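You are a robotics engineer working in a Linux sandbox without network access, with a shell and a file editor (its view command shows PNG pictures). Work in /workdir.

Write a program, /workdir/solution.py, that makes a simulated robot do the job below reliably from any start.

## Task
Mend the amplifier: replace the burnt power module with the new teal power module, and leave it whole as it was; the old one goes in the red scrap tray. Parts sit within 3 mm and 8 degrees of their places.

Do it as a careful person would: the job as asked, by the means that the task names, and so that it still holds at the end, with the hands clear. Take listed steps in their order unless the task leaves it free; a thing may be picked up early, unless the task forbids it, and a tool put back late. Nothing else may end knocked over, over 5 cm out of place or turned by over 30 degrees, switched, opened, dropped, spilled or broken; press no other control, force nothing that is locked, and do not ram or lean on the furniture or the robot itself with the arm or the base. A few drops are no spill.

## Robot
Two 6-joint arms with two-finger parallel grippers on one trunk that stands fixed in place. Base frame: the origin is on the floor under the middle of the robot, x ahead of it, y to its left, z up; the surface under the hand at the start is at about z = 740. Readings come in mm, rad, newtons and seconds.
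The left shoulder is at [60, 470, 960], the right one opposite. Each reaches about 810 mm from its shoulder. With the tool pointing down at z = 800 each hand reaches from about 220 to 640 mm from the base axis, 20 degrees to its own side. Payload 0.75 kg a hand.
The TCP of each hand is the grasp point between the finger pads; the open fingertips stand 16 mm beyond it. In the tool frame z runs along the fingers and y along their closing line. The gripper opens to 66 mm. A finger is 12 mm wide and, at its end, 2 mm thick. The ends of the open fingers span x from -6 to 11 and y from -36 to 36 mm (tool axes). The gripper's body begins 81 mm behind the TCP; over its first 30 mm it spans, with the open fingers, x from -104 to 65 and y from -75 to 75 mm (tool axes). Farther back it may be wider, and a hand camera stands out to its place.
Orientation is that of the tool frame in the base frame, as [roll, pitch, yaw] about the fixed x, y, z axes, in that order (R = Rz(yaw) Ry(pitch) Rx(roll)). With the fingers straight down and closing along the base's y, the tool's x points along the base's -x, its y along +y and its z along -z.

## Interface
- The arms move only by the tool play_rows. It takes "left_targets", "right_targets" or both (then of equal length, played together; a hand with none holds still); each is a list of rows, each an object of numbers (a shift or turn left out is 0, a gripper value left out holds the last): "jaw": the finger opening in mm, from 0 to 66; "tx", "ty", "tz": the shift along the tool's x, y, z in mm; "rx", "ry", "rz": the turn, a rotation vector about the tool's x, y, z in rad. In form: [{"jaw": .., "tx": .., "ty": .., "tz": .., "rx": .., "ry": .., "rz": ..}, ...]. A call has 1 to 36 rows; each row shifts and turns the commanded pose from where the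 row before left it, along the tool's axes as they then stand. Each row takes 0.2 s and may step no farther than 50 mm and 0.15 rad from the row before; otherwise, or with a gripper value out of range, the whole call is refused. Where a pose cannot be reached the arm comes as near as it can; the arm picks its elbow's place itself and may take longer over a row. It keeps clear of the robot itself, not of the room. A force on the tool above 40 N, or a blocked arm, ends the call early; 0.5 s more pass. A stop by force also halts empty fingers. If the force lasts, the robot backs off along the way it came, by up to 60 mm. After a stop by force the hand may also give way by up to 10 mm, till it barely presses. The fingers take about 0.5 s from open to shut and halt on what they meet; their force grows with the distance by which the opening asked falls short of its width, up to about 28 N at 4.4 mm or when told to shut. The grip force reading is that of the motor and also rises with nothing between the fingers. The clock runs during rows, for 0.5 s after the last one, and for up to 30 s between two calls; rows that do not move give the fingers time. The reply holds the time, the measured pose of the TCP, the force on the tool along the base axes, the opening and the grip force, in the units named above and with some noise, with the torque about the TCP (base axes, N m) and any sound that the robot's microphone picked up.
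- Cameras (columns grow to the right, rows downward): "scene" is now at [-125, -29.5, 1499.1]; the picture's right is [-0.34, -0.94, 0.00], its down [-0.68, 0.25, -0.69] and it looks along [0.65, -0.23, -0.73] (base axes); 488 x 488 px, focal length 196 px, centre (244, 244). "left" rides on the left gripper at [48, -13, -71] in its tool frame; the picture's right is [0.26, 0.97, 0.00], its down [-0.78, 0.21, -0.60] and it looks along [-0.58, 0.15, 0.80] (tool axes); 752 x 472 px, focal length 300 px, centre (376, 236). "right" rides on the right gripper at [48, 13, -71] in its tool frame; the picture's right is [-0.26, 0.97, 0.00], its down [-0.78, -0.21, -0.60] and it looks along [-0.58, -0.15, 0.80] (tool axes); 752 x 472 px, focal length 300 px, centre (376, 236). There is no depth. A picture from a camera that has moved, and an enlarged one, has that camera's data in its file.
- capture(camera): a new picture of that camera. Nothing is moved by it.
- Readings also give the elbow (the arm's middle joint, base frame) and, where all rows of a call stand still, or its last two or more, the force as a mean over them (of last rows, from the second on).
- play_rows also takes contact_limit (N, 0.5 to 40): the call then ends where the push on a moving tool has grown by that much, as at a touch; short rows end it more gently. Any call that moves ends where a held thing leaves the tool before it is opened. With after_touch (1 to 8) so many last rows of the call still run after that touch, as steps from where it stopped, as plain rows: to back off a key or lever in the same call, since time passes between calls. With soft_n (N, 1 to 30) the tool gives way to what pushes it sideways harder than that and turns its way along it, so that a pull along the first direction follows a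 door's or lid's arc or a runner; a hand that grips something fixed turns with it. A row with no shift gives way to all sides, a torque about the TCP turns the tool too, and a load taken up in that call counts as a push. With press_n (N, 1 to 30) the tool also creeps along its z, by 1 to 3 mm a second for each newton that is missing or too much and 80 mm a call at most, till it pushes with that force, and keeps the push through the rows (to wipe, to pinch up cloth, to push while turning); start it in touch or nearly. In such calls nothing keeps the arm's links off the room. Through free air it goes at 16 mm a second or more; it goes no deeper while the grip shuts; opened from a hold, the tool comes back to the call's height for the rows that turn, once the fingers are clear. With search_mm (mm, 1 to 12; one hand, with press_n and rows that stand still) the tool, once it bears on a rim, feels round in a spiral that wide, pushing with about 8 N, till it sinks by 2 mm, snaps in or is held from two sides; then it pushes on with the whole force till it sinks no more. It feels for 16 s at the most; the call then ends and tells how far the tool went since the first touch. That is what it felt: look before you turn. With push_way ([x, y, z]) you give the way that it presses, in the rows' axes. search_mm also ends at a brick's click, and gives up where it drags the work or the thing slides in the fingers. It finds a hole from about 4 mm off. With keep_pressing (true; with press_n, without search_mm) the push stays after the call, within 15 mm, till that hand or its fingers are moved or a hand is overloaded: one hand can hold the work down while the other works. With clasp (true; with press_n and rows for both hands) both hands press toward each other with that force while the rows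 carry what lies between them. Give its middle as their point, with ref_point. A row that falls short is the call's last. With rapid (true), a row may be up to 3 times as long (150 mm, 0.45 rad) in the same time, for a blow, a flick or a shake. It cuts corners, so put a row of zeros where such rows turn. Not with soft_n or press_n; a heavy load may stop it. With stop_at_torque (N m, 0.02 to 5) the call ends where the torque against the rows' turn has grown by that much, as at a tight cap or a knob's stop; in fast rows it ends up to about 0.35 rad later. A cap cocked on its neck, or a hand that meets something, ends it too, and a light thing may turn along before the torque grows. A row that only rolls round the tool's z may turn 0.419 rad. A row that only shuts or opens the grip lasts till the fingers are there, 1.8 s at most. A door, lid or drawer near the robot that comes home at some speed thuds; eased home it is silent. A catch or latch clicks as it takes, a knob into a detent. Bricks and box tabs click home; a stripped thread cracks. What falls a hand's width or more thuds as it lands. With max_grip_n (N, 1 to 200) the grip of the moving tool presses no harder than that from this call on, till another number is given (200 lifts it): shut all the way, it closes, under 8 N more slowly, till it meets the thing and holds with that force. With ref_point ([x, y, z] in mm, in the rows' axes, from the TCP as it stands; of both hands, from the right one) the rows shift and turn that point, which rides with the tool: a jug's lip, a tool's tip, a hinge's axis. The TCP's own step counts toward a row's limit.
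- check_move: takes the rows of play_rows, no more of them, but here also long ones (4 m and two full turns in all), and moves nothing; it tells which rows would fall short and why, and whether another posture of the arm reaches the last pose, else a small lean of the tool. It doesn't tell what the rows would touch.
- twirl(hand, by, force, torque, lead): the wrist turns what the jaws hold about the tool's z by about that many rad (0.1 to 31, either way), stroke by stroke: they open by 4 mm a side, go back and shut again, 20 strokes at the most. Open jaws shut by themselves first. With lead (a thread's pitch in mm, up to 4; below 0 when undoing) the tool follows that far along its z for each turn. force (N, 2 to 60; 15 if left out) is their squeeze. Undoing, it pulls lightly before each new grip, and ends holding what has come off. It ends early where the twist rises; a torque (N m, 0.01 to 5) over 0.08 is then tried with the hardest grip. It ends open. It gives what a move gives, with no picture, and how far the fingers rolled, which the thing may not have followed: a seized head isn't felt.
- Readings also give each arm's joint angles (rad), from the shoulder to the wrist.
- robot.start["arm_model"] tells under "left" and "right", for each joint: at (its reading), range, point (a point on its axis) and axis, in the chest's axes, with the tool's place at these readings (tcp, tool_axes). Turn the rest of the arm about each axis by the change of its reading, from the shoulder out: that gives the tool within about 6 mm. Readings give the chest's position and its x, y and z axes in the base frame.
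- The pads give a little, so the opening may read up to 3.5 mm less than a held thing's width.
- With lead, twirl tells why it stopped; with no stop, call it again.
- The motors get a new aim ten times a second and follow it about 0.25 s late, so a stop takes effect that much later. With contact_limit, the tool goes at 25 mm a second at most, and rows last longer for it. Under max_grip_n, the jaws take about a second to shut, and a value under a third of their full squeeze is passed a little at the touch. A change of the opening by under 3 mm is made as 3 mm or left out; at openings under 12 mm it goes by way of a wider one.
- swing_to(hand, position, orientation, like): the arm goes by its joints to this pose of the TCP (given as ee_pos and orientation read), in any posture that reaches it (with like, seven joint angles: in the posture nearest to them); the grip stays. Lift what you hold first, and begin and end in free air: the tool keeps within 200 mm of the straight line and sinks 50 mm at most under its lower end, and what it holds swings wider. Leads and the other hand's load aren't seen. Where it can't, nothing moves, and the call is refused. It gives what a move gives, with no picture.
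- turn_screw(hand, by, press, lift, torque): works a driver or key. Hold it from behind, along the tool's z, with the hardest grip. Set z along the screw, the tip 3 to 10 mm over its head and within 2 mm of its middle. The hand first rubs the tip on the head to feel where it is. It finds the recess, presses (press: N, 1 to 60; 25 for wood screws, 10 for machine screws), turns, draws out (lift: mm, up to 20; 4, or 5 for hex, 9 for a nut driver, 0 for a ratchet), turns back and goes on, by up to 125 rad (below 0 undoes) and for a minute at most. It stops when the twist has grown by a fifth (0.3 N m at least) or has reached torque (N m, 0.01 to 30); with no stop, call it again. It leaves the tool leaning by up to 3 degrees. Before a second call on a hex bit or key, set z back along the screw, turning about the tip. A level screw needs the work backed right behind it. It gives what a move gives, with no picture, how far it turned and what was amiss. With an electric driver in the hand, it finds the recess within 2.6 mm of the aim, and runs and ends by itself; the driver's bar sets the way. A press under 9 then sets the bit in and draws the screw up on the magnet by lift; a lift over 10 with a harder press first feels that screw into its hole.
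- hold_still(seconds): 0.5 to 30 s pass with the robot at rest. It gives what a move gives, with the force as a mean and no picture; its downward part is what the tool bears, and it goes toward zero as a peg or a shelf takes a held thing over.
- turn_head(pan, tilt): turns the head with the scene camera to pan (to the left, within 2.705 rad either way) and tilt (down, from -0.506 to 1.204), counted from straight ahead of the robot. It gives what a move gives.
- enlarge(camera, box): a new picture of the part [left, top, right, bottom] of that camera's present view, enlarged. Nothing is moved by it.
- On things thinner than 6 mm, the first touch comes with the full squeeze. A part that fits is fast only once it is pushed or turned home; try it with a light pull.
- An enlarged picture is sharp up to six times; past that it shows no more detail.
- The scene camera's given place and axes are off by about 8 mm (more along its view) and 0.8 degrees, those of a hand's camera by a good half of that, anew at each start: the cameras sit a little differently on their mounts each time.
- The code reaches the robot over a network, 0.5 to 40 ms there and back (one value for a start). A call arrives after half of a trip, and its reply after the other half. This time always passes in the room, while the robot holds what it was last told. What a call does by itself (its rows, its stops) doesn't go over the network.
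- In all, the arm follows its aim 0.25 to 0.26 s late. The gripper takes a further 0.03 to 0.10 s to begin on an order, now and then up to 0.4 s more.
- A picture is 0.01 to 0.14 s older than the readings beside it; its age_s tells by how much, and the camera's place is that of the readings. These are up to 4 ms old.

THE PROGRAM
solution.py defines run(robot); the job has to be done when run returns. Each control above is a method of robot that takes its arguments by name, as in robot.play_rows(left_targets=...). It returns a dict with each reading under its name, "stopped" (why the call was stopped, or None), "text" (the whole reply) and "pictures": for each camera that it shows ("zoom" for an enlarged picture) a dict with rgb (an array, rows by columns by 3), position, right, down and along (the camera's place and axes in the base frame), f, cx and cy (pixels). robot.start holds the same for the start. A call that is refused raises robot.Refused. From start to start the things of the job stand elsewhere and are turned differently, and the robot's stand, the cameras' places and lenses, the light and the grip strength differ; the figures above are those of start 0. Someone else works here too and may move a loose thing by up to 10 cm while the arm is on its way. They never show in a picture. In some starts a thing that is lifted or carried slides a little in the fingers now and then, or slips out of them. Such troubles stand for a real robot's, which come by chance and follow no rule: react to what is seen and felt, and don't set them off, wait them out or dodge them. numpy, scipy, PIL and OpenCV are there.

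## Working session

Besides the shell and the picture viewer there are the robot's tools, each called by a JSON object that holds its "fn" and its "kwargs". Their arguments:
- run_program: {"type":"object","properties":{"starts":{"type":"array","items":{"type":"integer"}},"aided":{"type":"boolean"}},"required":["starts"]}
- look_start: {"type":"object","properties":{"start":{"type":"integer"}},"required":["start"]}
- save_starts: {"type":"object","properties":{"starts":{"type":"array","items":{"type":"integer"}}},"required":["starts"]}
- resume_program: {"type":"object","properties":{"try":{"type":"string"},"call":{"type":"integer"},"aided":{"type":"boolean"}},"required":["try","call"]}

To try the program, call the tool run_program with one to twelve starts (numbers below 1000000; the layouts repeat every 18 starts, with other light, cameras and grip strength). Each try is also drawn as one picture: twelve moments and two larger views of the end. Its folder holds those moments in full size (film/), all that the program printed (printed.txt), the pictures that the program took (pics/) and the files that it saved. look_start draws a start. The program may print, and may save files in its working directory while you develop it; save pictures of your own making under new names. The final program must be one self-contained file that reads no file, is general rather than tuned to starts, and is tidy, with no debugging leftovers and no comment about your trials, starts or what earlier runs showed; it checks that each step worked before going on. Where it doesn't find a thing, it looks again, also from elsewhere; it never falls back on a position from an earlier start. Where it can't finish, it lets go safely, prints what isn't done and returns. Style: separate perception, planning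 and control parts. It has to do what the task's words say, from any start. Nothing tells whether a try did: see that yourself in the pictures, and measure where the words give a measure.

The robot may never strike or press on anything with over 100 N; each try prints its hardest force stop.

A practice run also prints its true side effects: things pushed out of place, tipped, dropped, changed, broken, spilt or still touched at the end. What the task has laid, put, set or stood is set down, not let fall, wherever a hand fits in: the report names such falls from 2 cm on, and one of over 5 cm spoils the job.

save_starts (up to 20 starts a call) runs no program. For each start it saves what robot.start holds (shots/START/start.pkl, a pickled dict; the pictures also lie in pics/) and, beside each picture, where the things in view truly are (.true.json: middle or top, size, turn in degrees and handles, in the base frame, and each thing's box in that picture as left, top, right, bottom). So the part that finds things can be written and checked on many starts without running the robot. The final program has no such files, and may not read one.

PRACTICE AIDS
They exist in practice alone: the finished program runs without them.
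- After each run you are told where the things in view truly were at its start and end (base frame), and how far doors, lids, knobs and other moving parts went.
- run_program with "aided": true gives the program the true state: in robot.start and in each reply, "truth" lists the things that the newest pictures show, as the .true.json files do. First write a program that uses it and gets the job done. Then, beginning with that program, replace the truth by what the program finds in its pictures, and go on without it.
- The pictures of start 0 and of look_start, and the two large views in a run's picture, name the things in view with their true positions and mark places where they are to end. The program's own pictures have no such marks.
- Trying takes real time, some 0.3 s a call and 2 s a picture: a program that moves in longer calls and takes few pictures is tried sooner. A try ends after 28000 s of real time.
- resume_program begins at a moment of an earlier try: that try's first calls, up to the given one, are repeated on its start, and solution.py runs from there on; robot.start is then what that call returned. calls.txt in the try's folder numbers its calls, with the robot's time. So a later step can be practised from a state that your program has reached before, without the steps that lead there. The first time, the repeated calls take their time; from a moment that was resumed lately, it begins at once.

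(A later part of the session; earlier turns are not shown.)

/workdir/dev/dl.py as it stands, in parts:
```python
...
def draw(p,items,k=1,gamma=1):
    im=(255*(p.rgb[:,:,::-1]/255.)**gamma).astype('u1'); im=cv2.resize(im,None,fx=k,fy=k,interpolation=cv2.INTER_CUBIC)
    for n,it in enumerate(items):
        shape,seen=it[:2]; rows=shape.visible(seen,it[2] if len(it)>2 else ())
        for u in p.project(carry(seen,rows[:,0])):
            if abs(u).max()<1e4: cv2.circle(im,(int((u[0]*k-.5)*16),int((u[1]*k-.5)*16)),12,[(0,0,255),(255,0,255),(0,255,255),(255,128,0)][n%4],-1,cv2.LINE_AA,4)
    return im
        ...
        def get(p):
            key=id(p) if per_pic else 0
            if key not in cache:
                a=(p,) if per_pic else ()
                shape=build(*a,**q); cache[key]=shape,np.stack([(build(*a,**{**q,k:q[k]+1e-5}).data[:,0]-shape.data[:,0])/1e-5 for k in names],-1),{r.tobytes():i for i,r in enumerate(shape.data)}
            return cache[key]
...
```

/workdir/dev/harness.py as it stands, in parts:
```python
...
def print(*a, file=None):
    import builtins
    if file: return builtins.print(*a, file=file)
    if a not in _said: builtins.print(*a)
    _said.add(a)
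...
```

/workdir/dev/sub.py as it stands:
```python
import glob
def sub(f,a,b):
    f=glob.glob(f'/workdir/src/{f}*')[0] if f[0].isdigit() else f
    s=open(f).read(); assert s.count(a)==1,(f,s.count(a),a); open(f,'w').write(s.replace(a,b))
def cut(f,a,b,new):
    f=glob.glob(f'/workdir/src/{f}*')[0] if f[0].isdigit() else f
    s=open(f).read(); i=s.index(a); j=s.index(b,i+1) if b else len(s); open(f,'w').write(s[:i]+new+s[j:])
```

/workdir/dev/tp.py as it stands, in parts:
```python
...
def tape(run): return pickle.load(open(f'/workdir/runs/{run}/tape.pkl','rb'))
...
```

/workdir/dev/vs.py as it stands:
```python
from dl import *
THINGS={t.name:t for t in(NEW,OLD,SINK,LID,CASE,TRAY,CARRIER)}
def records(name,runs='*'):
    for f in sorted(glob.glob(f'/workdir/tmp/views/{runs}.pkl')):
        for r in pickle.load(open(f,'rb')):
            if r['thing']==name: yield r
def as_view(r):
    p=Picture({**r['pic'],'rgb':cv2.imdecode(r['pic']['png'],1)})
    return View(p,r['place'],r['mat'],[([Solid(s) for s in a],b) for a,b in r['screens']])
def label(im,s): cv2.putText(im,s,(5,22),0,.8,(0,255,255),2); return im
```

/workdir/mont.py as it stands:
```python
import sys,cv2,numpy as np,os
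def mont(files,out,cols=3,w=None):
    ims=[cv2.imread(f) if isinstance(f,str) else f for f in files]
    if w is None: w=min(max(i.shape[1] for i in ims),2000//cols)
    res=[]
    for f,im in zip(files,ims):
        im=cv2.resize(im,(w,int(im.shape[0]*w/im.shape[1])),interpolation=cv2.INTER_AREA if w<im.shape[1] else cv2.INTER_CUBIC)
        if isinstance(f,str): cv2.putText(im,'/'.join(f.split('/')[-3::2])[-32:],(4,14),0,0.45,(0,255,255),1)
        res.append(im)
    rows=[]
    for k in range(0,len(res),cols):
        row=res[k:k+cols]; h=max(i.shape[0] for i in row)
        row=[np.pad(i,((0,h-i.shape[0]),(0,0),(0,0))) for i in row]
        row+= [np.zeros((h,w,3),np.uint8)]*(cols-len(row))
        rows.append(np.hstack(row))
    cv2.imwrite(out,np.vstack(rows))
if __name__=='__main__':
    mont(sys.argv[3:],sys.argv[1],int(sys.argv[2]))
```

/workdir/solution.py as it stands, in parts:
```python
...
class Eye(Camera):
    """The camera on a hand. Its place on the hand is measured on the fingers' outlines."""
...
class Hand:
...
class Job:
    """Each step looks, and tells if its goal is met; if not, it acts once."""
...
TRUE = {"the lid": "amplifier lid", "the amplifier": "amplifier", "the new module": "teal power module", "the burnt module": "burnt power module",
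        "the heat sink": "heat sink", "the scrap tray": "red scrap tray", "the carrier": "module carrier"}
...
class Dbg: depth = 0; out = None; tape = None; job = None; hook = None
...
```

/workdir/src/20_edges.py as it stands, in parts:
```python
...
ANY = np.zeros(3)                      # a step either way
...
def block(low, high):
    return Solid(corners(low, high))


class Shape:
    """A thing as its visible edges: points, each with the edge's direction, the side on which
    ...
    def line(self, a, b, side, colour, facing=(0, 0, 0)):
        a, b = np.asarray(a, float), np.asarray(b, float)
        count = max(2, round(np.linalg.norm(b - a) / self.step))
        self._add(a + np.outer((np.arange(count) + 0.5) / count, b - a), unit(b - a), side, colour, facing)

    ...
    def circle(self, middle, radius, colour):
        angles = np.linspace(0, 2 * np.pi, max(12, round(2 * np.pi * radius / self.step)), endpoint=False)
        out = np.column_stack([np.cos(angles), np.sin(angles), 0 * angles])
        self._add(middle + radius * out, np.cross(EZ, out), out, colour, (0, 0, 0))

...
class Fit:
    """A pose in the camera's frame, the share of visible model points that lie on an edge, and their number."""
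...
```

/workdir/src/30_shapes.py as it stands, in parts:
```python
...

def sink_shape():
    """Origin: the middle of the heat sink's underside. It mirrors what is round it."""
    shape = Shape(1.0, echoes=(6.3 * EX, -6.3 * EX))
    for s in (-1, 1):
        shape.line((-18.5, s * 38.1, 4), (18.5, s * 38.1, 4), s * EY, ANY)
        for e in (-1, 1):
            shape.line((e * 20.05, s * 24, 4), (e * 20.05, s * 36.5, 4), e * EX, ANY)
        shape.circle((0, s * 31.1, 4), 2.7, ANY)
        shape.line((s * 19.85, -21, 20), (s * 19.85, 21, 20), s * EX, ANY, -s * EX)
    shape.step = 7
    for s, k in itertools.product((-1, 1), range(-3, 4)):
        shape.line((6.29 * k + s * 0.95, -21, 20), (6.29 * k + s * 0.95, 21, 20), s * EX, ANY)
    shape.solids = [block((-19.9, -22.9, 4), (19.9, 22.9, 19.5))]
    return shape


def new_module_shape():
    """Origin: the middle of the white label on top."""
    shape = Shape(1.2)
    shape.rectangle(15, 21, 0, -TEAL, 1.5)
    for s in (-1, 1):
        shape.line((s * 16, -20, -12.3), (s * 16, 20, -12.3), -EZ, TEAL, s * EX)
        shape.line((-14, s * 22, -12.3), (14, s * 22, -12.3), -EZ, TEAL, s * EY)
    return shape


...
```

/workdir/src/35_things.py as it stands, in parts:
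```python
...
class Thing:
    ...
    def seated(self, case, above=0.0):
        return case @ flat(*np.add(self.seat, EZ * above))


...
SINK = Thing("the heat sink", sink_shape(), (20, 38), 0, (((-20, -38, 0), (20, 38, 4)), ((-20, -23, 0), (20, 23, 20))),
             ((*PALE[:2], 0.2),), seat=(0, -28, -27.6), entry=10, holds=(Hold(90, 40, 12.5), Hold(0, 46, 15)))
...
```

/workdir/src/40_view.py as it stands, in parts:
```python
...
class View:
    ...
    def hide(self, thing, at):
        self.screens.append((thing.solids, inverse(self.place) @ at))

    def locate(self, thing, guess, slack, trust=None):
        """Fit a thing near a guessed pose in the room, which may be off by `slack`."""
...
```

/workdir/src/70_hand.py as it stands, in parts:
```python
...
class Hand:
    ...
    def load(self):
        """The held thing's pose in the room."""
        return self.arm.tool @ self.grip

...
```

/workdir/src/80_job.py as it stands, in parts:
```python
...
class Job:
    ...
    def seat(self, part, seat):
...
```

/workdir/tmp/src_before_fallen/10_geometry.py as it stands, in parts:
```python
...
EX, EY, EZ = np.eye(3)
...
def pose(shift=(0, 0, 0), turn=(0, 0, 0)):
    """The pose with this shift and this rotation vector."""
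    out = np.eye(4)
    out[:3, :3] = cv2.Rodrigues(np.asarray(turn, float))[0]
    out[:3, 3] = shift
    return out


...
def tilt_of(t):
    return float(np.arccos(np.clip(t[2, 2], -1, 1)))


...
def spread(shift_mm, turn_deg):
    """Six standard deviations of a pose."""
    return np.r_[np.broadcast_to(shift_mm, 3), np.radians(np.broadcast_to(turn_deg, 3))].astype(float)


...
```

{"fn": "run_program", "kwargs": {"starts": [118,119,120,121,122,123,124,125,126,127,128,129], "aided": true}}

```text
start 118: the program ran to its end; ended at 118 s after 82 calls; force stops 0; side effects: none; picture: runs/035_start118/film.png
truly, at the start (base frame, mm): teal power module middle [529.0, -176.0, 750.0], turned -93.0 degrees; amplifier lid middle [455.0, -30.0, 810.0], turned -90.0 degrees; red scrap tray top [525.0, -300.0, 744.0], turned -90.0 degrees; amplifier middle [449.0, -30.0, 770.0], turned -90.0 degrees; module carrier middle [385.0, -245.0, 746.0], turned -90.0 degrees; red scrap tray middle [525.0, -300.0, 753.0], turned -90.0 degrees
truly, at the end (base frame, mm): teal power module middle [529.0, -176.0, 750.0], turned -93.0 degrees; heat sink middle [489.0, -55.0, 770.0], turned -90.0 degrees; amplifier lid middle [380.0, -483.0, 756.0], turned -90.0 degrees; burnt power module middle [455.0, -58.0, 762.0], turned -90.0 degrees; red scrap tray top [525.0, -300.0, 744.0], turned -90.0 degrees; amplifier middle [449.0, -30.0, 770.0], turned -90.0 degrees; module carrier middle [385.0, -245.0, 746.0], turned -90.0 degrees; red scrap tray middle [525.0, -300.0, 753.0], turned -90.0 degrees; leaflet middle [781.0, -53.0, 873.0], turned -91.0 degrees
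k()
    ~~~~~~~~~^^
  File "solution.py", line 1884, in w
    try: r = fn(*a, **k)
             ~~^^^^^^^^^
  File "solution.py", line 1820, in _drop_park
    print("sink", t["centre"], t["yaw"], t["tilt"])
    ~~~~~^^^^^^^^^^^^^^^^^^^^^^^^^^^^^^^^^^^^^^^^^^
  File "solution.py", line 1905, in print
    if a not in _said: builtins.print(*a)
       ^^^^^^^^^^^^^^
TypeError: unhashable type: 'list'

start 119: the program ran to its end; ended at 162 s after 111 calls; force stops 0; side effects: none; picture: runs/035_start119/film.png
truly, at the start (base frame, mm): teal power module middle [281.0, -169.0, 750.0], turned 140.0 degrees; amplifier lid middle [355.0, -30.0, 810.0], turned -90.0 degrees; red scrap tray top [425.0, -300.0, 744.0], turned -90.0 degrees; amplifier middle [349.0, -30.0, 770.0], turned -90.0 degrees; red scrap tray middle [425.0, -300.0, 753.0], turned -90.0 degrees; module carrier middle [285.0, -245.0, 746.0], turned -90.0 degrees; leaflet middle [674.0, -9.0, 873.0], turned -93.0 degrees
truly, at the end (base frame, mm): teal power module middle [281.0, -169.0, 750.0], turned 140.0 degrees; heat sink middle [389.0, -61.0, 771.0], turned -89.0 degrees; amplifier lid middle [438.0, -485.0, 756.0], turned -180.0 degrees; burnt power module middle [356.0, -58.0, 762.0], turned -90.0 degrees; red scrap tray top [425.0, -300.0, 744.0], turned -90.0 degrees; amplifier middle [349.0, -30.0, 770.0], turned -90.0 degrees; module carrier middle [285.0, -245.0, 746.0], turned -90.0 degrees; red scrap tray middle [425.0, -300.0, 753.0], turned -90.0 degrees; leaflet middle [674.0, -9.0, 873.0], turned -93.0 degrees
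take off the lid: stopped in row 6 (right hand): the held thing left the tool; the commanded pose is now the measured one
k()
    ~~~~~~~~~^^
  File "solution.py", line 1884, in w
    try: r = fn(*a, **k)
             ~~^^^^^^^^^
  File "solution.py", line 1820, in _drop_park
    print("sink", t["centre"], t["yaw"], t["tilt"])
    ~~~~~^^^^^^^^^^^^^^^^^^^^^^^^^^^^^^^^^^^^^^^^^^
  File "solution.py", line 1905, in print
    if a not in _said: builtins.print(*a)
       ^^^^^^^^^^^^^^
TypeError: unhashable type: 'list'

start 120: the program ran to its end; ended at 115 s after 76 calls; force stops 0; side effects: none; picture: runs/035_start120/film.png
truly, at the start (base frame, mm): teal power module middle [289.0, -129.0, 750.0], turned 25.0 degrees; amplifier lid middle [405.0, -30.0, 810.0], turned -90.0 degrees; red scrap tray top [475.0, -300.0, 744.0], turned -90.0 degrees; module carrier middle [335.0, -245.0, 746.0], turned -90.0 degrees; amplifier middle [399.0, -30.0, 770.0], turned -90.0 degrees; red scrap tray middle [475.0, -300.0, 753.0], turned -90.0 degrees; leaflet middle [651.0, -81.0, 873.0], turned -93.0 degrees
truly, at the end (base frame, mm): teal power module middle [289.0, -129.0, 750.0], turned 25.0 degrees; heat sink middle [423.0, -209.0, 754.0], turned 89.0 degrees; amplifier lid middle [327.0, -481.0, 756.0], turned -90.0 degrees; burnt power module middle [405.0, -59.0, 762.0], turned -90.0 degrees; red scrap tray top [475.0, -301.0, 744.0], turned -90.0 degrees; amplifier middle [399.0, -31.0, 770.0], turned -90.0 degrees; module carrier middle [335.0, -245.0, 746.0], turned -90.0 degrees; red scrap tray middle [475.0, -301.0, 753.0], turned -90.0 degrees; leaflet middle [651.0, -81.0, 873.0], turned -93.0 degrees
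k()
    ~~~~~~~~~^^
  File "solution.py", line 1884, in w
    try: r = fn(*a, **k)
             ~~^^^^^^^^^
  File "solution.py", line 1820, in _drop_park
    print("sink", t["centre"], t["yaw"], t["tilt"])
    ~~~~~^^^^^^^^^^^^^^^^^^^^^^^^^^^^^^^^^^^^^^^^^^
  File "solution.py", line 1905, in print
    if a not in _said: builtins.print(*a)
       ^^^^^^^^^^^^^^
TypeError: unhashable type: 'list'

start 121: the program ran to its end; ended at 120 s after 80 calls; force stops 0; side effects: none; picture: runs/035_start121/film.png
truly, at the start (base frame, mm): teal power module middle [397.0, -172.0, 752.0], turned 54.0 degrees; amplifier lid middle [455.0, -30.0, 810.0], turned -90.0 degrees; red scrap tray top [525.0, -300.0, 744.0], turned -90.0 degrees; red scrap tray middle [525.0, -300.0, 753.0], turned -90.0 degrees; module carrier middle [362.0, -219.0, 746.0], turned -88.0 degrees; amplifier middle [449.0, -30.0, 770.0], turned -90.0 degrees; leaflet middle [756.0, -119.0, 873.0], turned -98.0 degrees
truly, at the end (base frame, mm): teal power module middle [402.0, -174.0, 750.0], turned 81.0 degrees; heat sink middle [482.0, -162.0, 750.0], turned -138.0 degrees; amplifier lid middle [374.0, -485.0, 756.0], turned -91.0 degrees; burnt power module middle [455.0, -58.0, 762.0], turned -90.0 degrees; red scrap tray top [525.0, -300.0, 744.0], turned -90.0 degrees; module carrier middle [361.0, -221.0, 746.0], turned -87.0 degrees; amplifier middle [449.0, -30.0, 770.0], turned -90.0 degrees; red scrap tray middle [525.0, -300.0, 753.0], turned -90.0 degrees; leaflet middle [756.0, -119.0, 873.0], turned -98.0 degrees
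k()
    ~~~~~~~~~^^
  File "solution.py", line 1884, in w
    try: r = fn(*a, **k)
             ~~^^^^^^^^^
  File "solution.py", line 1820, in _drop_park
    print("sink", t["centre"], t["yaw"], t["tilt"])
    ~~~~~^^^^^^^^^^^^^^^^^^^^^^^^^^^^^^^^^^^^^^^^^^
  File "solution.py", line 1905, in print
    if a not in _said: builtins.print(*a)
       ^^^^^^^^^^^^^^
TypeError: unhashable type: 'list'

start 122: the program ran to its end; ended at 117 s after 80 calls; force stops 0; side effects: none; picture: runs/035_start122/film.png
truly, at the start (base frame, mm): teal power module middle [296.0, -160.0, 750.0], turned -111.0 degrees; amplifier lid middle [405.0, -30.0, 810.0], turned -90.0 degrees; red scrap tray top [475.0, -300.0, 744.0], turned -90.0 degrees; amplifier middle [399.0, -30.0, 770.0], turned -90.0 degrees; module carrier middle [335.0, -245.0, 746.0], turned -90.0 degrees; red scrap tray middle [475.0, -300.0, 753.0], turned -90.0 degrees; leaflet middle [647.0, 88.0, 873.0], turned -77.0 degrees
truly, at the end (base frame, mm): teal power module middle [296.0, -160.0, 750.0], turned -111.0 degrees; heat sink middle [449.0, -51.0, 770.0], turned -97.0 degrees; amplifier lid middle [319.0, -469.0, 756.0], turned -91.0 degrees; burnt power module middle [405.0, -58.0, 762.0], turned -90.0 degrees; red scrap tray top [475.0, -300.0, 744.0], turned -90.0 degrees; amplifier middle [399.0, -30.0, 770.0], turned -90.0 degrees; module carrier middle [335.0, -245.0, 746.0], turned -90.0 degrees; red scrap tray middle [475.0, -300.0, 753.0], turned -90.0 degrees; leaflet middle [647.0, 88.0, 873.0], turned -77.0 degrees
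k()
    ~~~~~~~~~^^
  File "solution.py", line 1884, in w
    try: r = fn(*a, **k)
             ~~^^^^^^^^^
  File "solution.py", line 1820, in _drop_park
    print("sink", t["centre"], t["yaw"], t["tilt"])
    ~~~~~^^^^^^^^^^^^^^^^^^^^^^^^^^^^^^^^^^^^^^^^^^
  File "solution.py", line 1905, in print
    if a not in _said: builtins.print(*a)
       ^^^^^^^^^^^^^^
TypeError: unhashable type: 'list'

start 123: the program ran to its end; ended at 130 s after 90 calls; force stops 0; side effects: none; picture: runs/035_start123/film.png
truly, at the start (base frame, mm): teal power module middle [414.0, -169.0, 750.0], turned 96.0 degrees; amplifier lid middle [455.0, -30.0, 810.0], turned -90.0 degrees; red scrap tray top [525.0, -300.0, 744.0], turned -90.0 degrees; module carrier middle [385.0, -245.0, 746.0], turned -90.0 degrees; red scrap tray middle [525.0, -300.0, 753.0], turned -90.0 degrees; amplifier middle [449.0, -30.0, 770.0], turned -90.0 degrees; leaflet middle [664.0, 14.0, 873.0], turned -82.0 degrees
truly, at the end (base frame, mm): teal power module middle [414.0, -169.0, 750.0], turned 96.0 degrees; heat sink middle [422.0, -57.0, 770.0], turned -89.0 degrees; amplifier lid middle [487.0, -502.0, 756.0], turned 180.0 degrees; burnt power module middle [456.0, -58.0, 762.0], turned -90.0 degrees; red scrap tray top [525.0, -300.0, 744.0], turned -90.0 degrees; amplifier middle [450.0, -30.0, 770.0], turned -90.0 degrees; leaflet middle [664.0, 14.0, 873.0], turned -82.0 degrees; module carrier middle [385.0, -245.0, 746.0], turned -90.0 degrees; red scrap tray middle [525.0, -300.0, 753.0], turned -90.0 degrees
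k()
    ~~~~~~~~~^^
  File "solution.py", line 1884, in w
    try: r = fn(*a, **k)
             ~~^^^^^^^^^
  File "solution.py", line 1820, in _drop_park
    print("sink", t["centre"], t["yaw"], t["tilt"])
    ~~~~~^^^^^^^^^^^^^^^^^^^^^^^^^^^^^^^^^^^^^^^^^^
  File "solution.py", line 1905, in print
    if a not in _said: builtins.print(*a)
       ^^^^^^^^^^^^^^
TypeError: unhashable type: 'list'

start 124: the program ran to its end; ended at 125 s after 86 calls; force stops 0; side effects: none; picture: runs/035_start124/film.png
truly, at the start (base frame, mm): teal power module middle [456.0, -140.0, 750.0], turned -131.0 degrees; amplifier lid middle [355.0, -30.0, 810.0], turned -90.0 degrees; red scrap tray top [425.0, -300.0, 744.0], turned -90.0 degrees; amplifier middle [349.0, -30.0, 770.0], turned -90.0 degrees; red scrap tray middle [425.0, -300.0, 753.0], turned -90.0 degrees; module carrier middle [285.0, -245.0, 746.0], turned -90.0 degrees; leaflet middle [665.0, -119.0, 873.0], turned -102.0 degrees
truly, at the end (base frame, mm): teal power module middle [456.0, -140.0, 750.0], turned -131.0 degrees; heat sink middle [355.0, -85.0, 797.0], turned -87.0 degrees; amplifier lid middle [442.0, -487.0, 756.0], turned -179.0 degrees; burnt power module middle [355.0, -58.0, 762.0], turned -89.0 degrees; red scrap tray top [425.0, -300.0, 744.0], turned -90.0 degrees; amplifier middle [349.0, -30.0, 770.0], turned -90.0 degrees; module carrier middle [285.0, -245.0, 746.0], turned -90.0 degrees; red scrap tray middle [425.0, -300.0, 753.0], turned -90.0 degrees; leaflet middle [665.0, -119.0, 873.0], turned -102.0 degrees
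k()
    ~~~~~~~~~^^
  File "solution.py", line 1884, in w
    try: r = fn(*a, **k)
             ~~^^^^^^^^^
  File "solution.py", line 1820, in _drop_park
    print("sink", t["centre"], t["yaw"], t["tilt"])
    ~~~~~^^^^^^^^^^^^^^^^^^^^^^^^^^^^^^^^^^^^^^^^^^
  File "solution.py", line 1905, in print
    if a not in _said: builtins.print(*a)
       ^^^^^^^^^^^^^^
TypeError: unhashable type: 'list'

start 125: the program ran to its end; ended at 122 s after 81 calls; force stops 0; side effects: none; picture: runs/035_start125/film.png
truly, at the start (base frame, mm): teal power module middle [328.0, -133.0, 750.0], turned 131.0 degrees; amplifier lid middle [455.0, -30.0, 810.0], turned -90.0 degrees; red scrap tray top [494.0, -211.0, 744.0], turned 170.0 degrees; module carrier middle [385.0, -245.0, 746.0], turned -90.0 degrees; red scrap tray middle [494.0, -211.0, 753.0], turned 170.0 degrees; amplifier middle [449.0, -30.0, 770.0], turned -90.0 degrees
truly, at the end (base frame, mm): teal power module middle [328.0, -133.0, 750.0], turned 131.0 degrees; heat sink middle [422.0, -161.0, 750.0], turned -107.0 degrees; amplifier lid middle [439.0, -425.0, 756.0], turned -92.0 degrees; burnt power module middle [454.0, -58.0, 762.0], turned -90.0 degrees; red scrap tray top [498.0, -214.0, 744.0], turned 168.0 degrees; red scrap tray middle [498.0, -214.0, 753.0], turned 168.0 degrees; module carrier middle [385.0, -245.0, 746.0], turned -90.0 degrees; amplifier middle [448.0, -30.0, 770.0], turned -90.0 degrees; leaflet middle [737.0, 65.0, 873.0], turned -71.0 degrees
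k()
    ~~~~~~~~~^^
  File "solution.py", line 1884, in w
    try: r = fn(*a, **k)
             ~~^^^^^^^^^
  File "solution.py", line 1820, in _drop_park
    print("sink", t["centre"], t["yaw"], t["tilt"])
    ~~~~~^^^^^^^^^^^^^^^^^^^^^^^^^^^^^^^^^^^^^^^^^^
  File "solution.py", line 1905, in print
    if a not in _said: builtins.print(*a)
       ^^^^^^^^^^^^^^
TypeError: unhashable type: 'list'

start 126: the program ran to its end; ended at 114 s after 75 calls; force stops 0; side effects: none; picture: runs/035_start126/film.png
truly, at the start (base frame, mm): teal power module middle [320.0, -119.0, 750.0], turned 3.0 degrees; amplifier lid middle [455.0, -30.0, 810.0], turned -90.0 degrees; red scrap tray top [525.0, -300.0, 744.0], turned -90.0 degrees; amplifier middle [449.0, -30.0, 770.0], turned -90.0 degrees; module carrier middle [385.0, -245.0, 746.0], turned -90.0 degrees; red scrap tray middle [525.0, -300.0, 753.0], turned -90.0 degrees
truly, at the end (base frame, mm): teal power module middle [320.0, -119.0, 750.0], turned 3.0 degrees; heat sink middle [421.0, -55.0, 770.0], turned -90.0 degrees; amplifier lid middle [391.0, -495.0, 756.0], turned -91.0 degrees; burnt power module middle [456.0, -57.0, 762.0], turned -90.0 degrees; red scrap tray top [525.0, -300.0, 744.0], turned -90.0 degrees; amplifier middle [450.0, -29.0, 770.0], turned -90.0 degrees; module carrier middle [385.0, -245.0, 746.0], turned -90.0 degrees; red scrap tray middle [525.0, -300.0, 753.0], turned -90.0 degrees; leaflet middle [775.0, -50.0, 873.0], turned -106.0 degrees
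k()
    ~~~~~~~~~^^
  File "solution.py", line 1884, in w
    try: r = fn(*a, **k)
             ~~^^^^^^^^^
  File "solution.py", line 1820, in _drop_park
    print("sink", t["centre"], t["yaw"], t["tilt"])
    ~~~~~^^^^^^^^^^^^^^^^^^^^^^^^^^^^^^^^^^^^^^^^^^
  File "solution.py", line 1905, in print
    if a not in _said: builtins.print(*a)
       ^^^^^^^^^^^^^^
TypeError: unhashable type: 'list'

start 127: the program ran to its end; ended at 117 s after 78 calls; force stops 0; side effects: none; picture: runs/035_start127/film.png
truly, at the start (base frame, mm): teal power module middle [530.0, -176.0, 750.0], turned 20.0 degrees; amplifier lid middle [455.0, -30.0, 810.0], turned -90.0 degrees; red scrap tray top [525.0, -300.0, 744.0], turned -90.0 degrees; amplifier middle [449.0, -30.0, 770.0], turned -90.0 degrees; red scrap tray middle [525.0, -300.0, 753.0], turned -90.0 degrees; module carrier middle [385.0, -245.0, 746.0], turned -90.0 degrees; leaflet middle [742.0, -54.0, 873.0], turned -93.0 degrees
truly, at the end (base frame, mm): teal power module middle [530.0, -176.0, 750.0], turned 20.0 degrees; heat sink middle [327.0, -98.0, 750.0], turned 118.0 degrees; amplifier lid middle [369.0, -470.0, 756.0], turned -90.0 degrees; burnt power module middle [455.0, -59.0, 762.0], turned -90.0 degrees; red scrap tray top [525.0, -300.0, 744.0], turned -90.0 degrees; module carrier middle [385.0, -245.0, 746.0], turned -90.0 degrees; amplifier middle [449.0, -31.0, 770.0], turned -90.0 degrees; red scrap tray middle [525.0, -300.0, 753.0], turned -90.0 degrees; leaflet middle [742.0, -54.0, 873.0], turned -93.0 degrees
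k()
    ~~~~~~~~~^^
  File "solution.py", line 1884, in w
    try: r = fn(*a, **k)
             ~~^^^^^^^^^
  File "solution.py", line 1820, in _drop_park
    print("sink", t["centre"], t["yaw"], t["tilt"])
    ~~~~~^^^^^^^^^^^^^^^^^^^^^^^^^^^^^^^^^^^^^^^^^^
  File "solution.py", line 1905, in print
    if a not in _said: builtins.print(*a)
       ^^^^^^^^^^^^^^
TypeError: unhashable type: 'list'

start 128: the program ran to its end; ended at 94 s after 81 calls; force stops 0; side effects: none; picture: runs/035_start128/film.png
truly, at the start (base frame, mm): teal power module middle [420.0, -188.0, 750.0], turned -107.0 degrees; amplifier lid middle [405.0, -30.0, 810.0], turned -90.0 degrees; red scrap tray top [475.0, -300.0, 744.0], turned -90.0 degrees; amplifier middle [399.0, -30.0, 770.0], turned -90.0 degrees; module carrier middle [335.0, -245.0, 746.0], turned -90.0 degrees; red scrap tray middle [475.0, -300.0, 753.0], turned -90.0 degrees; leaflet middle [655.0, -100.0, 873.0], turned -91.0 degrees
truly, at the end (base frame, mm): teal power module middle [420.0, -188.0, 750.0], turned -107.0 degrees; heat sink middle [414.0, -81.0, 797.0], turned -96.0 degrees; amplifier lid middle [432.0, -478.0, 756.0], turned -179.0 degrees; burnt power module middle [406.0, -58.0, 762.0], turned -90.0 degrees; red scrap tray top [475.0, -300.0, 744.0], turned -90.0 degrees; amplifier middle [400.0, -30.0, 770.0], turned -90.0 degrees; module carrier middle [335.0, -245.0, 746.0], turned -90.0 degrees; red scrap tray middle [475.0, -300.0, 753.0], turned -90.0 degrees; leaflet middle [655.0, -100.0, 873.0], turned -91.0 degrees
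k()
    ~~~~~~~~~^^
  File "solution.py", line 1884, in w
    try: r = fn(*a, **k)
             ~~^^^^^^^^^
  File "solution.py", line 1820, in _drop_park
    print("sink", t["centre"], t["yaw"], t["tilt"])
    ~~~~~^^^^^^^^^^^^^^^^^^^^^^^^^^^^^^^^^^^^^^^^^^
  File "solution.py", line 1905, in print
    if a not in _said: builtins.print(*a)
       ^^^^^^^^^^^^^^
TypeError: unhashable type: 'list'

start 129: the program ran to its end; ended at 125 s after 85 calls; force stops 0; side effects: none; picture: runs/035_start129/film.png
truly, at the start (base frame, mm): teal power module middle [419.0, -162.0, 750.0], turned -146.0 degrees; amplifier lid middle [455.0, -30.0, 810.0], turned -90.0 degrees; red scrap tray top [525.0, -300.0, 744.0], turned -90.0 degrees; module carrier middle [385.0, -245.0, 746.0], turned -90.0 degrees; amplifier middle [449.0, -30.0, 770.0], turned -90.0 degrees; red scrap tray middle [525.0, -300.0, 753.0], turned -90.0 degrees; leaflet middle [750.0, -113.0, 873.0], turned -75.0 degrees
truly, at the end (base frame, mm): teal power module middle [419.0, -162.0, 750.0], turned -146.0 degrees; heat sink middle [456.0, -57.0, 783.0], turned -90.0 degrees; amplifier lid middle [380.0, -479.0, 756.0], turned -91.0 degrees; burnt power module middle [456.0, -57.0, 762.0], turned -90.0 degrees; red scrap tray top [525.0, -300.0, 744.0], turned -90.0 degrees; amplifier middle [450.0, -29.0, 770.0], turned -90.0 degrees; module carrier middle [385.0, -245.0, 746.0], turned -90.0 degrees; red scrap tray middle [525.0, -300.0, 753.0], turned -90.0 degrees; leaflet middle [750.0, -113.0, 873.0], turned -75.0 degrees
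k()
    ~~~~~~~~~^^
  File "solution.py", line 1884, in w
    try: r = fn(*a, **k)
             ~~^^^^^^^^^
  File "solution.py", line 1820, in _drop_park
    print("sink", t["centre"], t["yaw"], t["tilt"])
    ~~~~~^^^^^^^^^^^^^^^^^^^^^^^^^^^^^^^^^^^^^^^^^^
  File "solution.py", line 1905, in print
    if a not in _said: builtins.print(*a)
       ^^^^^^^^^^^^^^
TypeError: unhashable type: 'list'
```

```bash
cd /workdir; sed -i 's/print("sink", t\["centre"\], t\["yaw"\], t\["tilt"\])/print("sink " + str((t["centre"], t["yaw"], t["tilt"])))/' dev/x4.py; cat > dev/t57.py <<'EOF'
import glob,pickle,cv2,numpy as np
from mont import mont
ims=[]
for d in sorted(glob.glob('runs/035_*')):
    t=pickle.load(open(d+'/tape.pkl','rb'))
    caps=[r for r in t if r[0]=='capture'][-3:]
    r=caps[1][2]; im=cv2.imdecode(r['pictures']['right']['png'],1)[:,:,::-1].copy()
    tr=[x for x in r['truth'] if x['name']=='heat sink']
    s=d[-3:]+(' t%d'%tr[0]['tilt'] if tr else '')
    cv2.putText(im,s,(5,30),0,1,(0,255,255),2); ims.append(im)
print(tr)
mont(ims,'tmp/m.png',3,500)
EOF
PYTHONPATH=$PYTHONPATH:dev:. python3 dev/t57.py
```

```text
[{'name': 'heat sink', 'centre': [456.0, -57.0, 783.0], 'size': [76.0, 40.0, 20.0], 'yaw': -90.0, 'tilt': 0, 'foot_top_z': [773.0, 793.0]}]
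```

View /workdir/tmp/m.png

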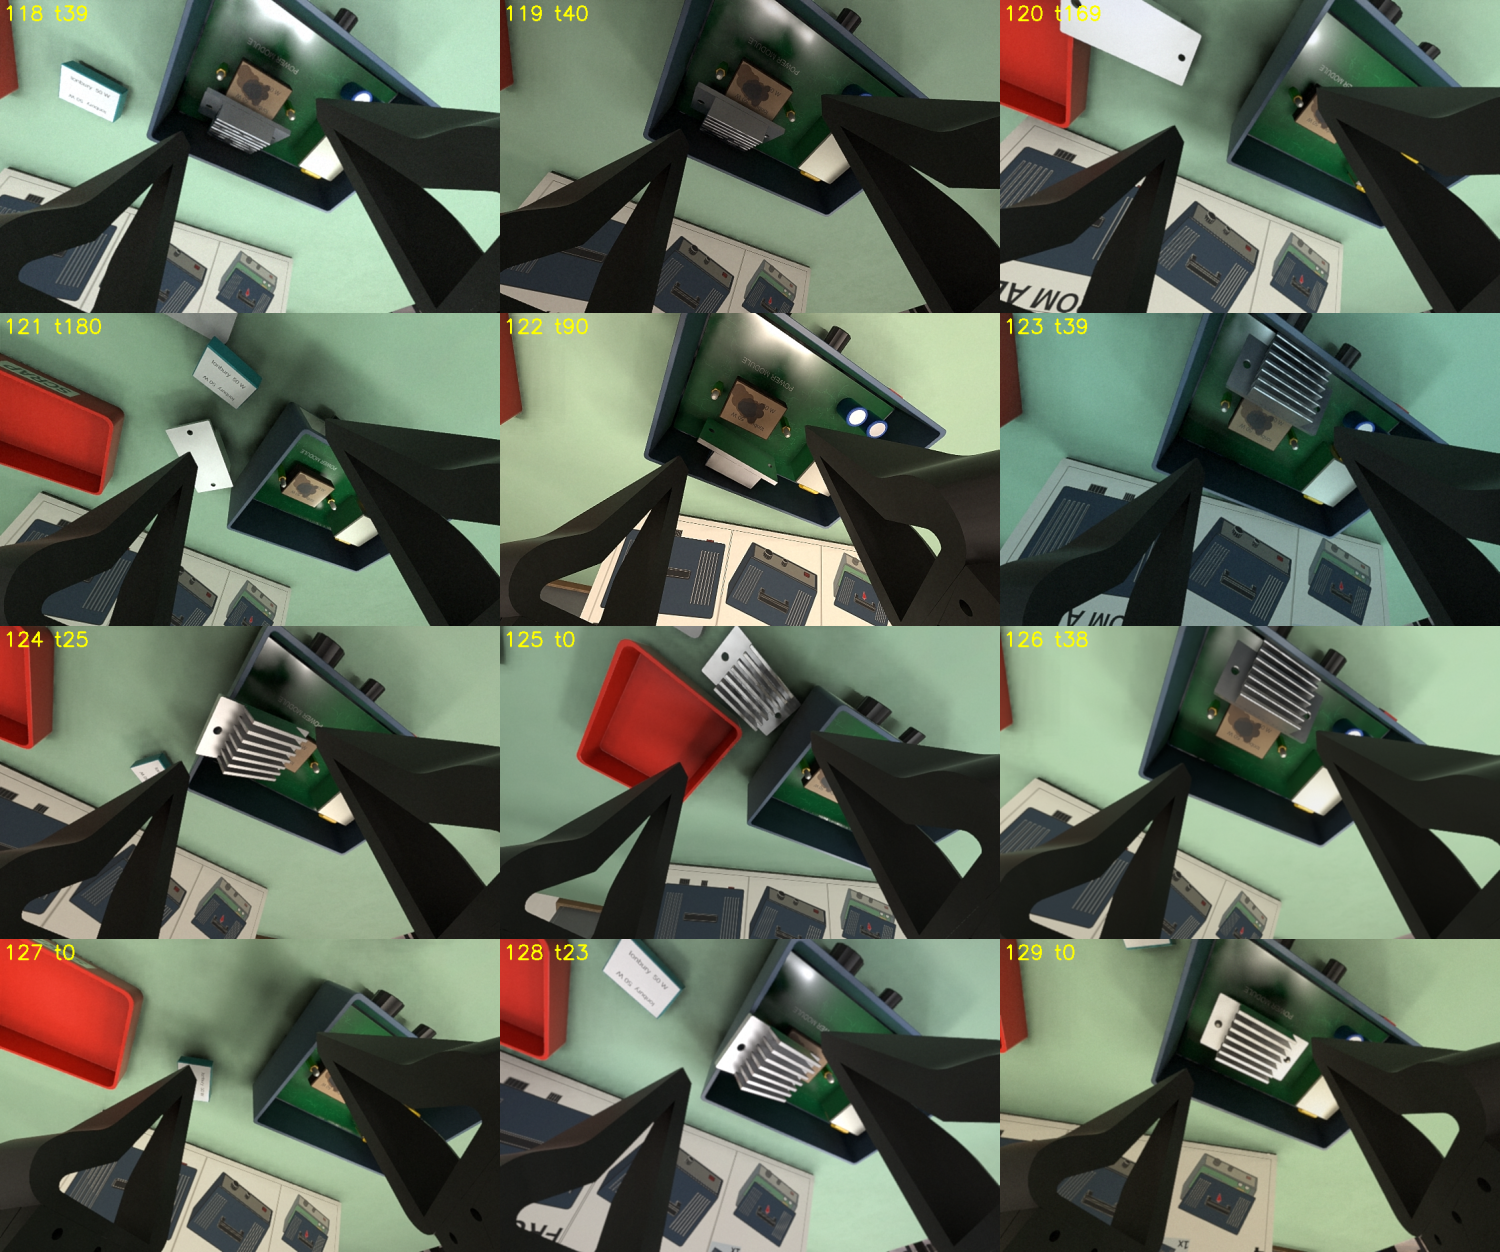

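```bash
cd /workdir; cat dev/dl.py | head -40; cat > dev/sets.py <<'EOF'
"""all right-hand views (hand empty) in which a part lies in an unusual way after a drop: tmp/sets/RUN.pkl"""
import sys,glob,pickle,os,types,numpy as np
from multiprocessing import Pool
def one(run):
    src=open(f'/workdir/runs/{run}/solution.py').read()
    m=types.ModuleType('sol'); sys.modules['sol']=m; g=m.__dict__; exec(compile(src,'sol','exec'),g)
    look=m.Eye.look; out=[]; lost=[None]
    def hook(eye,points=None):
        v=look(eye,points); job=m.Dbg.job; n=m.Dbg.tape.n
        if eye.name=='right' and not job.right.held and lost[0]:
            tr=m.Dbg.tape.truth.get(m.TRUE[lost[0][0]],(0,None))
            out.append(dict(run=run,n=n,thing=lost[0][0],event=lost[0][1],guess=lost[0][2],place=v.place,mat=v.mat,zoom=points is not None,screens=[([s.points for s in a],b) for a,b in v.screens],
              true=tr[1] if tr[0]==n else None,pic=list(m.Dbg.tape.tape[n][2]['pictures'].values())[0],poses={k.name:p.copy() for k,p in job.room.poses.items()},
              amp=m.Dbg.tape.truth.get('amplifier lid',(0,None))[1],amptrue=m.Dbg.tape.truth.get('amplifier',(0,None))[1]))
        return v
    m.Eye.look=hook
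    rec=m.Job.recover
    def recover(job):
        h=job.right.held if not job.right.is_holding else None
        r=rec(job)
        if h: lost[0]=(h.name,m.Dbg.tape.n,job.room.poses[h].copy())
        return r
    m.Job.recover=recover
    lift=m.Hand.lift
    def l2(h,start): lost[0]=None; return lift(h,start)
    m.Hand.lift=l2
    class Stop:
        Refused=type('Refused',(Exception,),{})
        def __bool__(s): return False
    import builtins; g['print']=lambda *a,**k: (_ for _ in ()).throw(SystemExit()) if a and a[0]=='sink' else None
    cwd=os.getcwd(); os.chdir('/workdir/tmp')
    try: g['run'](Stop(),f'/workdir/runs/{run}',10**9,'/dev/null')
    except SystemExit as e: pass
    os.chdir(cwd)
    pickle.dump(out,open(f'/workdir/tmp/sets/{run}.pkl','wb')); return len(out)
if __name__=='__main__':
    os.makedirs('/workdir/tmp/sets',exist_ok=True)
    runs=[d[5:] for a in sys.argv[1:] for d in sorted(glob.glob(f'runs/{a}*'))]
    with Pool(os.cpu_count(),maxtasksperchild=1) as p: print(p.map(one,runs,1))
EOF
time PYTHONPATH=$PYTHONPATH:dev:. python3 dev/sets.py 035 034_start111 034_start114 034_start115 034_start116
```

```text
import glob,pickle,sys,os
sys.path.insert(0,'/workdir')
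from mont import mont
for _f in sorted(glob.glob('/workdir/src/*.py')): exec(compile(open(_f).read(),_f,'exec'))
np.set_printoptions(precision=2,suppress=True,linewidth=200)
def load(f):
    d=pickle.load(open(f,'rb')); p=Picture(d); p.d=d; p.name=f; return p
def draw(p,items,k=1,gamma=1):
    im=(255*(p.rgb[:,:,::-1]/255.)**gamma).astype('u1'); im=cv2.resize(im,None,fx=k,fy=k,interpolation=cv2.INTER_CUBIC)
    for n,it in enumerate(items):
        shape,seen=it[:2]; rows=shape.visible(seen,it[2] if len(it)>2 else ())
        for u in p.project(carry(seen,rows[:,0])):
            if abs(u).max()<1e4: cv2.circle(im,(int((u[0]*k-.5)*16),int((u[1]*k-.5)*16)),12,[(0,0,255),(255,0,255),(0,255,255),(255,128,0)][n%4],-1,cv2.LINE_AA,4)
    return im
def rect(p,seen,z,x0,x1,y0,y1,res,gamma=1,grid=10,axes=(0,1,2)):
    xs=np.arange(x0,x1,res)+res/2; ys=np.arange(y0,y1,res)+res/2
    X,Y=np.meshgrid(xs,ys,indexing='ij'); P=np.zeros(X.shape+(3,)); P[...,axes[0]]=X; P[...,axes[1]]=Y; P[...,axes[2]]=z
    im=sample(p.plain,p.project(carry(seen,P)))[:,:,::-1]; im=(255*(im/255.)**gamma).astype('u1').copy()
    if grid:
        for x in range(int(np.ceil(x0/grid))*grid,int(x1),grid):
            v=int((x-x0)/res); cv2.line(im,(0,v),(12,v),(0,0,255),1); cv2.putText(im,str(x),(14,v+4),0,.4,(0,0,255),1)
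            for y in range(int(np.ceil(y0/grid))*grid,int(y1),grid): cv2.circle(im,(int((y-y0)/res),v),1,(0,0,255),-1)
        for y in range(int(np.ceil(y0/grid))*grid,int(y1),grid):
            u=int((y-y0)/res); cv2.line(im,(u,0),(u,12),(0,0,255),1); cv2.putText(im,str(y),(u-10,24),0,.4,(0,0,255),1)
    return im
def dsix(T): s=six(T); s[3:]=np.degrees(s[3:]); return s
def read_pose(r,h='right'):
    T=np.eye(4); T[:3,:3]=Rotation.from_euler('xyz',r[h+'_orientation']).as_matrix(); T[:3,3]=r[h+'_ee_pos']; return T

CAM0=np.eye(4); CAM0[:3,:3]=Rotation.from_matrix(np.array([[-0.256,0.967,0],[-0.776,-0.2055,-0.597],[-0.577,-0.153,0.802]]).T).as_matrix(); CAM0[:3,3]=[48,12.8,-70.9]
def fit_params(build,q0,obs,fixed=(),iters=4,reach=3,verbose=True,sigma=None,per_pic=False):
    """obs: list of [pictures, seen, screens, (prior)]"""
    q=dict(q0); names=[k for k in q if k not in fixed]; sigma=spread(20,5) if sigma is None else sigma
    for it in range(iters):
        cache={}
        def get(p):
            key=id(p) if per_pic else 0
            if key not in cache:
                a=(p,) if per_pic else ()
                shape=build(*a,**q); cache[key]=shape,np.stack([(build(*a,**{**q,k:q[k]+1e-5}).data[:,0]-shape.data[:,0])/1e-5 for k in names],-1),{r.tobytes():i for i,r in enumerate(shape.data)}
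Still running in the background as job /tmp/bash_jobs.1000/8669e35fea0d (pid 9849).
```

```bash
cd /workdir; cat /tmp/bash_jobs.1000/8669e35fea0d/stdout | tail -2; cp -r src tmp/src_ctx8a; cat > tmp/ed.py <<'EOF'
from sub import *
cut('30','def sink_shape','def new_module_shape','''def sink_shape():
    """Origin: the middle of the heat sink's underside. It mirrors what is round it."""
    shape = Shape(1.0, echoes=(6.3 * EX, -6.3 * EX))
    for s in (-1, 1):
        side, end = s * EX - EZ, s * EY - EZ
        shape.line((-18.5, s * 38.1, 4), (18.5, s * 38.1, 4), s * EY, ANY)
        shape.line((-18.5, s * 38, 0), (18.5, s * 38, 0), s * EY, ANY, end)
        shape.line((s * 20, -36.5, 0), (s * 20, 36.5, 0), -EZ, ANY, side)
        shape.line((s * 19.85, -21, 20), (s * 19.85, 21, 20), s * EX, ANY, -s * EX)
        shape.line((s * 19.85, -21, 20), (s * 19.85, 21, 20), EZ, ANY, side)
        for e in (-1, 1):
            shape.line((e * 20.05, s * 24, 4), (e * 20.05, s * 36.5, 4), e * EX, ANY)
            shape.line((s * 19.85, e * 23, 5), (s * 19.85, e * 23, 19), e * EY, ANY, side)
            shape.circle((0, s * 31.1, 2 + 2 * e), 2.7, ANY)
    shape.step = 7
    for s, k in itertools.product((-1, 1), range(-3, 4)):
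        shape.line((6.29 * k + s * 0.95, -21, 20), (6.29 * k + s * 0.95, 21, 20), s * EX, ANY, EZ)
    shape.solids = [block((-19.9, -22.9, 4), (19.9, 22.9, 19.5)), block((-19.4, -37.4, 0.6), (19.4, 37.4, 3.4))]
    return shape


''')
EOF
PYTHONPATH=$PYTHONPATH:dev:. python3 tmp/ed.py; cat > dev/t58.py <<'EOF'
from vs import *
import time
from multiprocessing import Pool
LODGED=[pose((s*x,0,z),EY*np.radians(s*d)) for s in (-1,1) for x,z,d in ((27.7,-10.2,39),(35,-2.4,90),(52,-2.4,-90))]+[pose((0,-28,15.5),EX*np.radians(-24))]
def view(r):
    v=as_view(r)
    for k,p in r['poses'].items():
        if k!=r['thing']: v.hide(THINGS[k],p)
    return v
def one(r):
    v=view(r); seat=SINK.seated(r['poses']['the amplifier'])
    fits=[v.locate(SINK,seat@l,spread((2,6,2),(3,4,4)),spread((6,15,6),10)) for l in LODGED]
    f=max(fits,key=Fit.merit); tr=r['true']
    s='%s %d t%s | '%(r['run'][-3:],r['n'],tr and tr['tilt'])+' '.join('%.2f/%3d%s'%(g.share,g.count,'*' if g is f else ' ') for g in fits)+' t%d'%np.degrees(tilt_of(f.pose))
    return s,label(draw(v.picture,[(SINK.shape,f.seen,v.screens)]),r['run'][-3:]+':%d'%r['n'])
if __name__=='__main__':
  rs=[r for a in sys.argv[1:] for f in sorted(glob.glob(f'tmp/sets/*{a}.pkl')) for r in pickle.load(open(f,'rb'))[:3] if r['thing']=='the heat sink']
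  with Pool(2) as p: out=p.map(one,rs)
  for s,_ in out: print(s)
  mont([i[:330,130:630] for _,i in out],'tmp/m.png',3,500)
EOF
PYTHONPATH=$PYTHONPATH:dev:. python3 dev/t58.py 118 119 122 123 124 126 128 111
```

```text
                shape=build(*a,**q); cache[key]=shape,np.stack([(build(*a,**{**q,k:q[k]+1e-5}).data[:,0]-shape.data[:,0])/1e-5 for k in names],-1),{r.tobytes():i for i,r in enumerate(shape.data)}
[3, 8, 3, 3, 3, 3, 3, 3, 3, 3, 3, 3, 36, 38, 7, 34]
118 78 t39 | 0.40/279  0.60/157  0.62/236  0.96/312* 0.64/321  0.81/331  0.53/270  t38
118 80 t39 | 0.48/219  0.44/269  0.48/193  0.97/404* 0.71/275  0.57/333  0.59/253  t37
118 82 t39 | 0.43/262  0.43/323  0.57/196  0.93/414* 0.68/275  0.47/390  0.47/252  t38
122 76 t90 | 0.43/323  0.55/203  0.67/235  0.36/339  0.95/276* 0.61/377  0.48/216  t89
122 78 t90 | 0.39/270  0.51/294  0.77/312  0.51/410  1.00/275* 0.61/366  0.48/254  t89
122 80 t90 | 0.42/272  0.47/314  0.52/277  0.48/415  0.99/237* 0.58/412  0.41/255  t89
123 86 t39 | 0.88/251* 0.69/271  0.70/292  0.47/302  0.63/278  0.63/367  0.50/285  t37
123 88 t39 | 0.76/267  0.68/274  0.86/333* 0.62/401  0.71/256  0.64/315  0.59/253  t91
123 90 t39 | 0.79/279  0.57/413  0.75/307* 0.67/332  0.65/277  0.56/420  0.52/235  t85
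124 82 t25 | 0.44/171  0.50/236  0.50/321  0.44/341  0.45/275  0.53/307  0.99/204* t24
124 84 t25 | 0.53/232  0.72/264  0.80/309  0.52/404  0.53/275  0.40/382  1.00/219* t24
124 86 t25 | 0.45/252  0.40/389  0.70/193  0.54/298  0.45/199  0.42/322  1.00/260* t24
126 71 t38 | 0.83/249* 0.71/228  0.76/259  0.39/360  0.62/255  0.48/314  0.38/245  t40
126 73 t38 | 0.78/270* 0.55/398  0.72/280  0.69/325  0.57/253  0.43/305  0.43/222  t38
126 75 t38 | 0.80/279* 0.53/407  0.62/267  0.71/250  0.46/306  0.49/329  0.42/250  t39
128 77 t23 | 0.40/213  0.40/177  0.52/248  0.59/238  0.54/256  0.47/311  0.71/216* t22
128 79 t23 | 0.59/204  0.71/211  0.58/267  0.57/360  0.46/275  0.50/304  0.98/217* t23
128 81 t23 | 0.37/176  0.35/217  0.57/135  0.61/267  0.63/171  0.82/163  0.98/224* t23
111 70 t38 | 0.83/145  0.53/315  0.92/195* 0.40/290  0.66/215  0.42/265  0.41/246  t103
111 72 t38 | 0.82/204  0.78/220  0.78/240* 0.58/291  0.39/262  0.38/243  0.47/230  t84
111 90 t38 | 0.85/199  0.66/226  0.95/222* 0.52/365  0.70/233  0.49/367  0.47/287  t101
```

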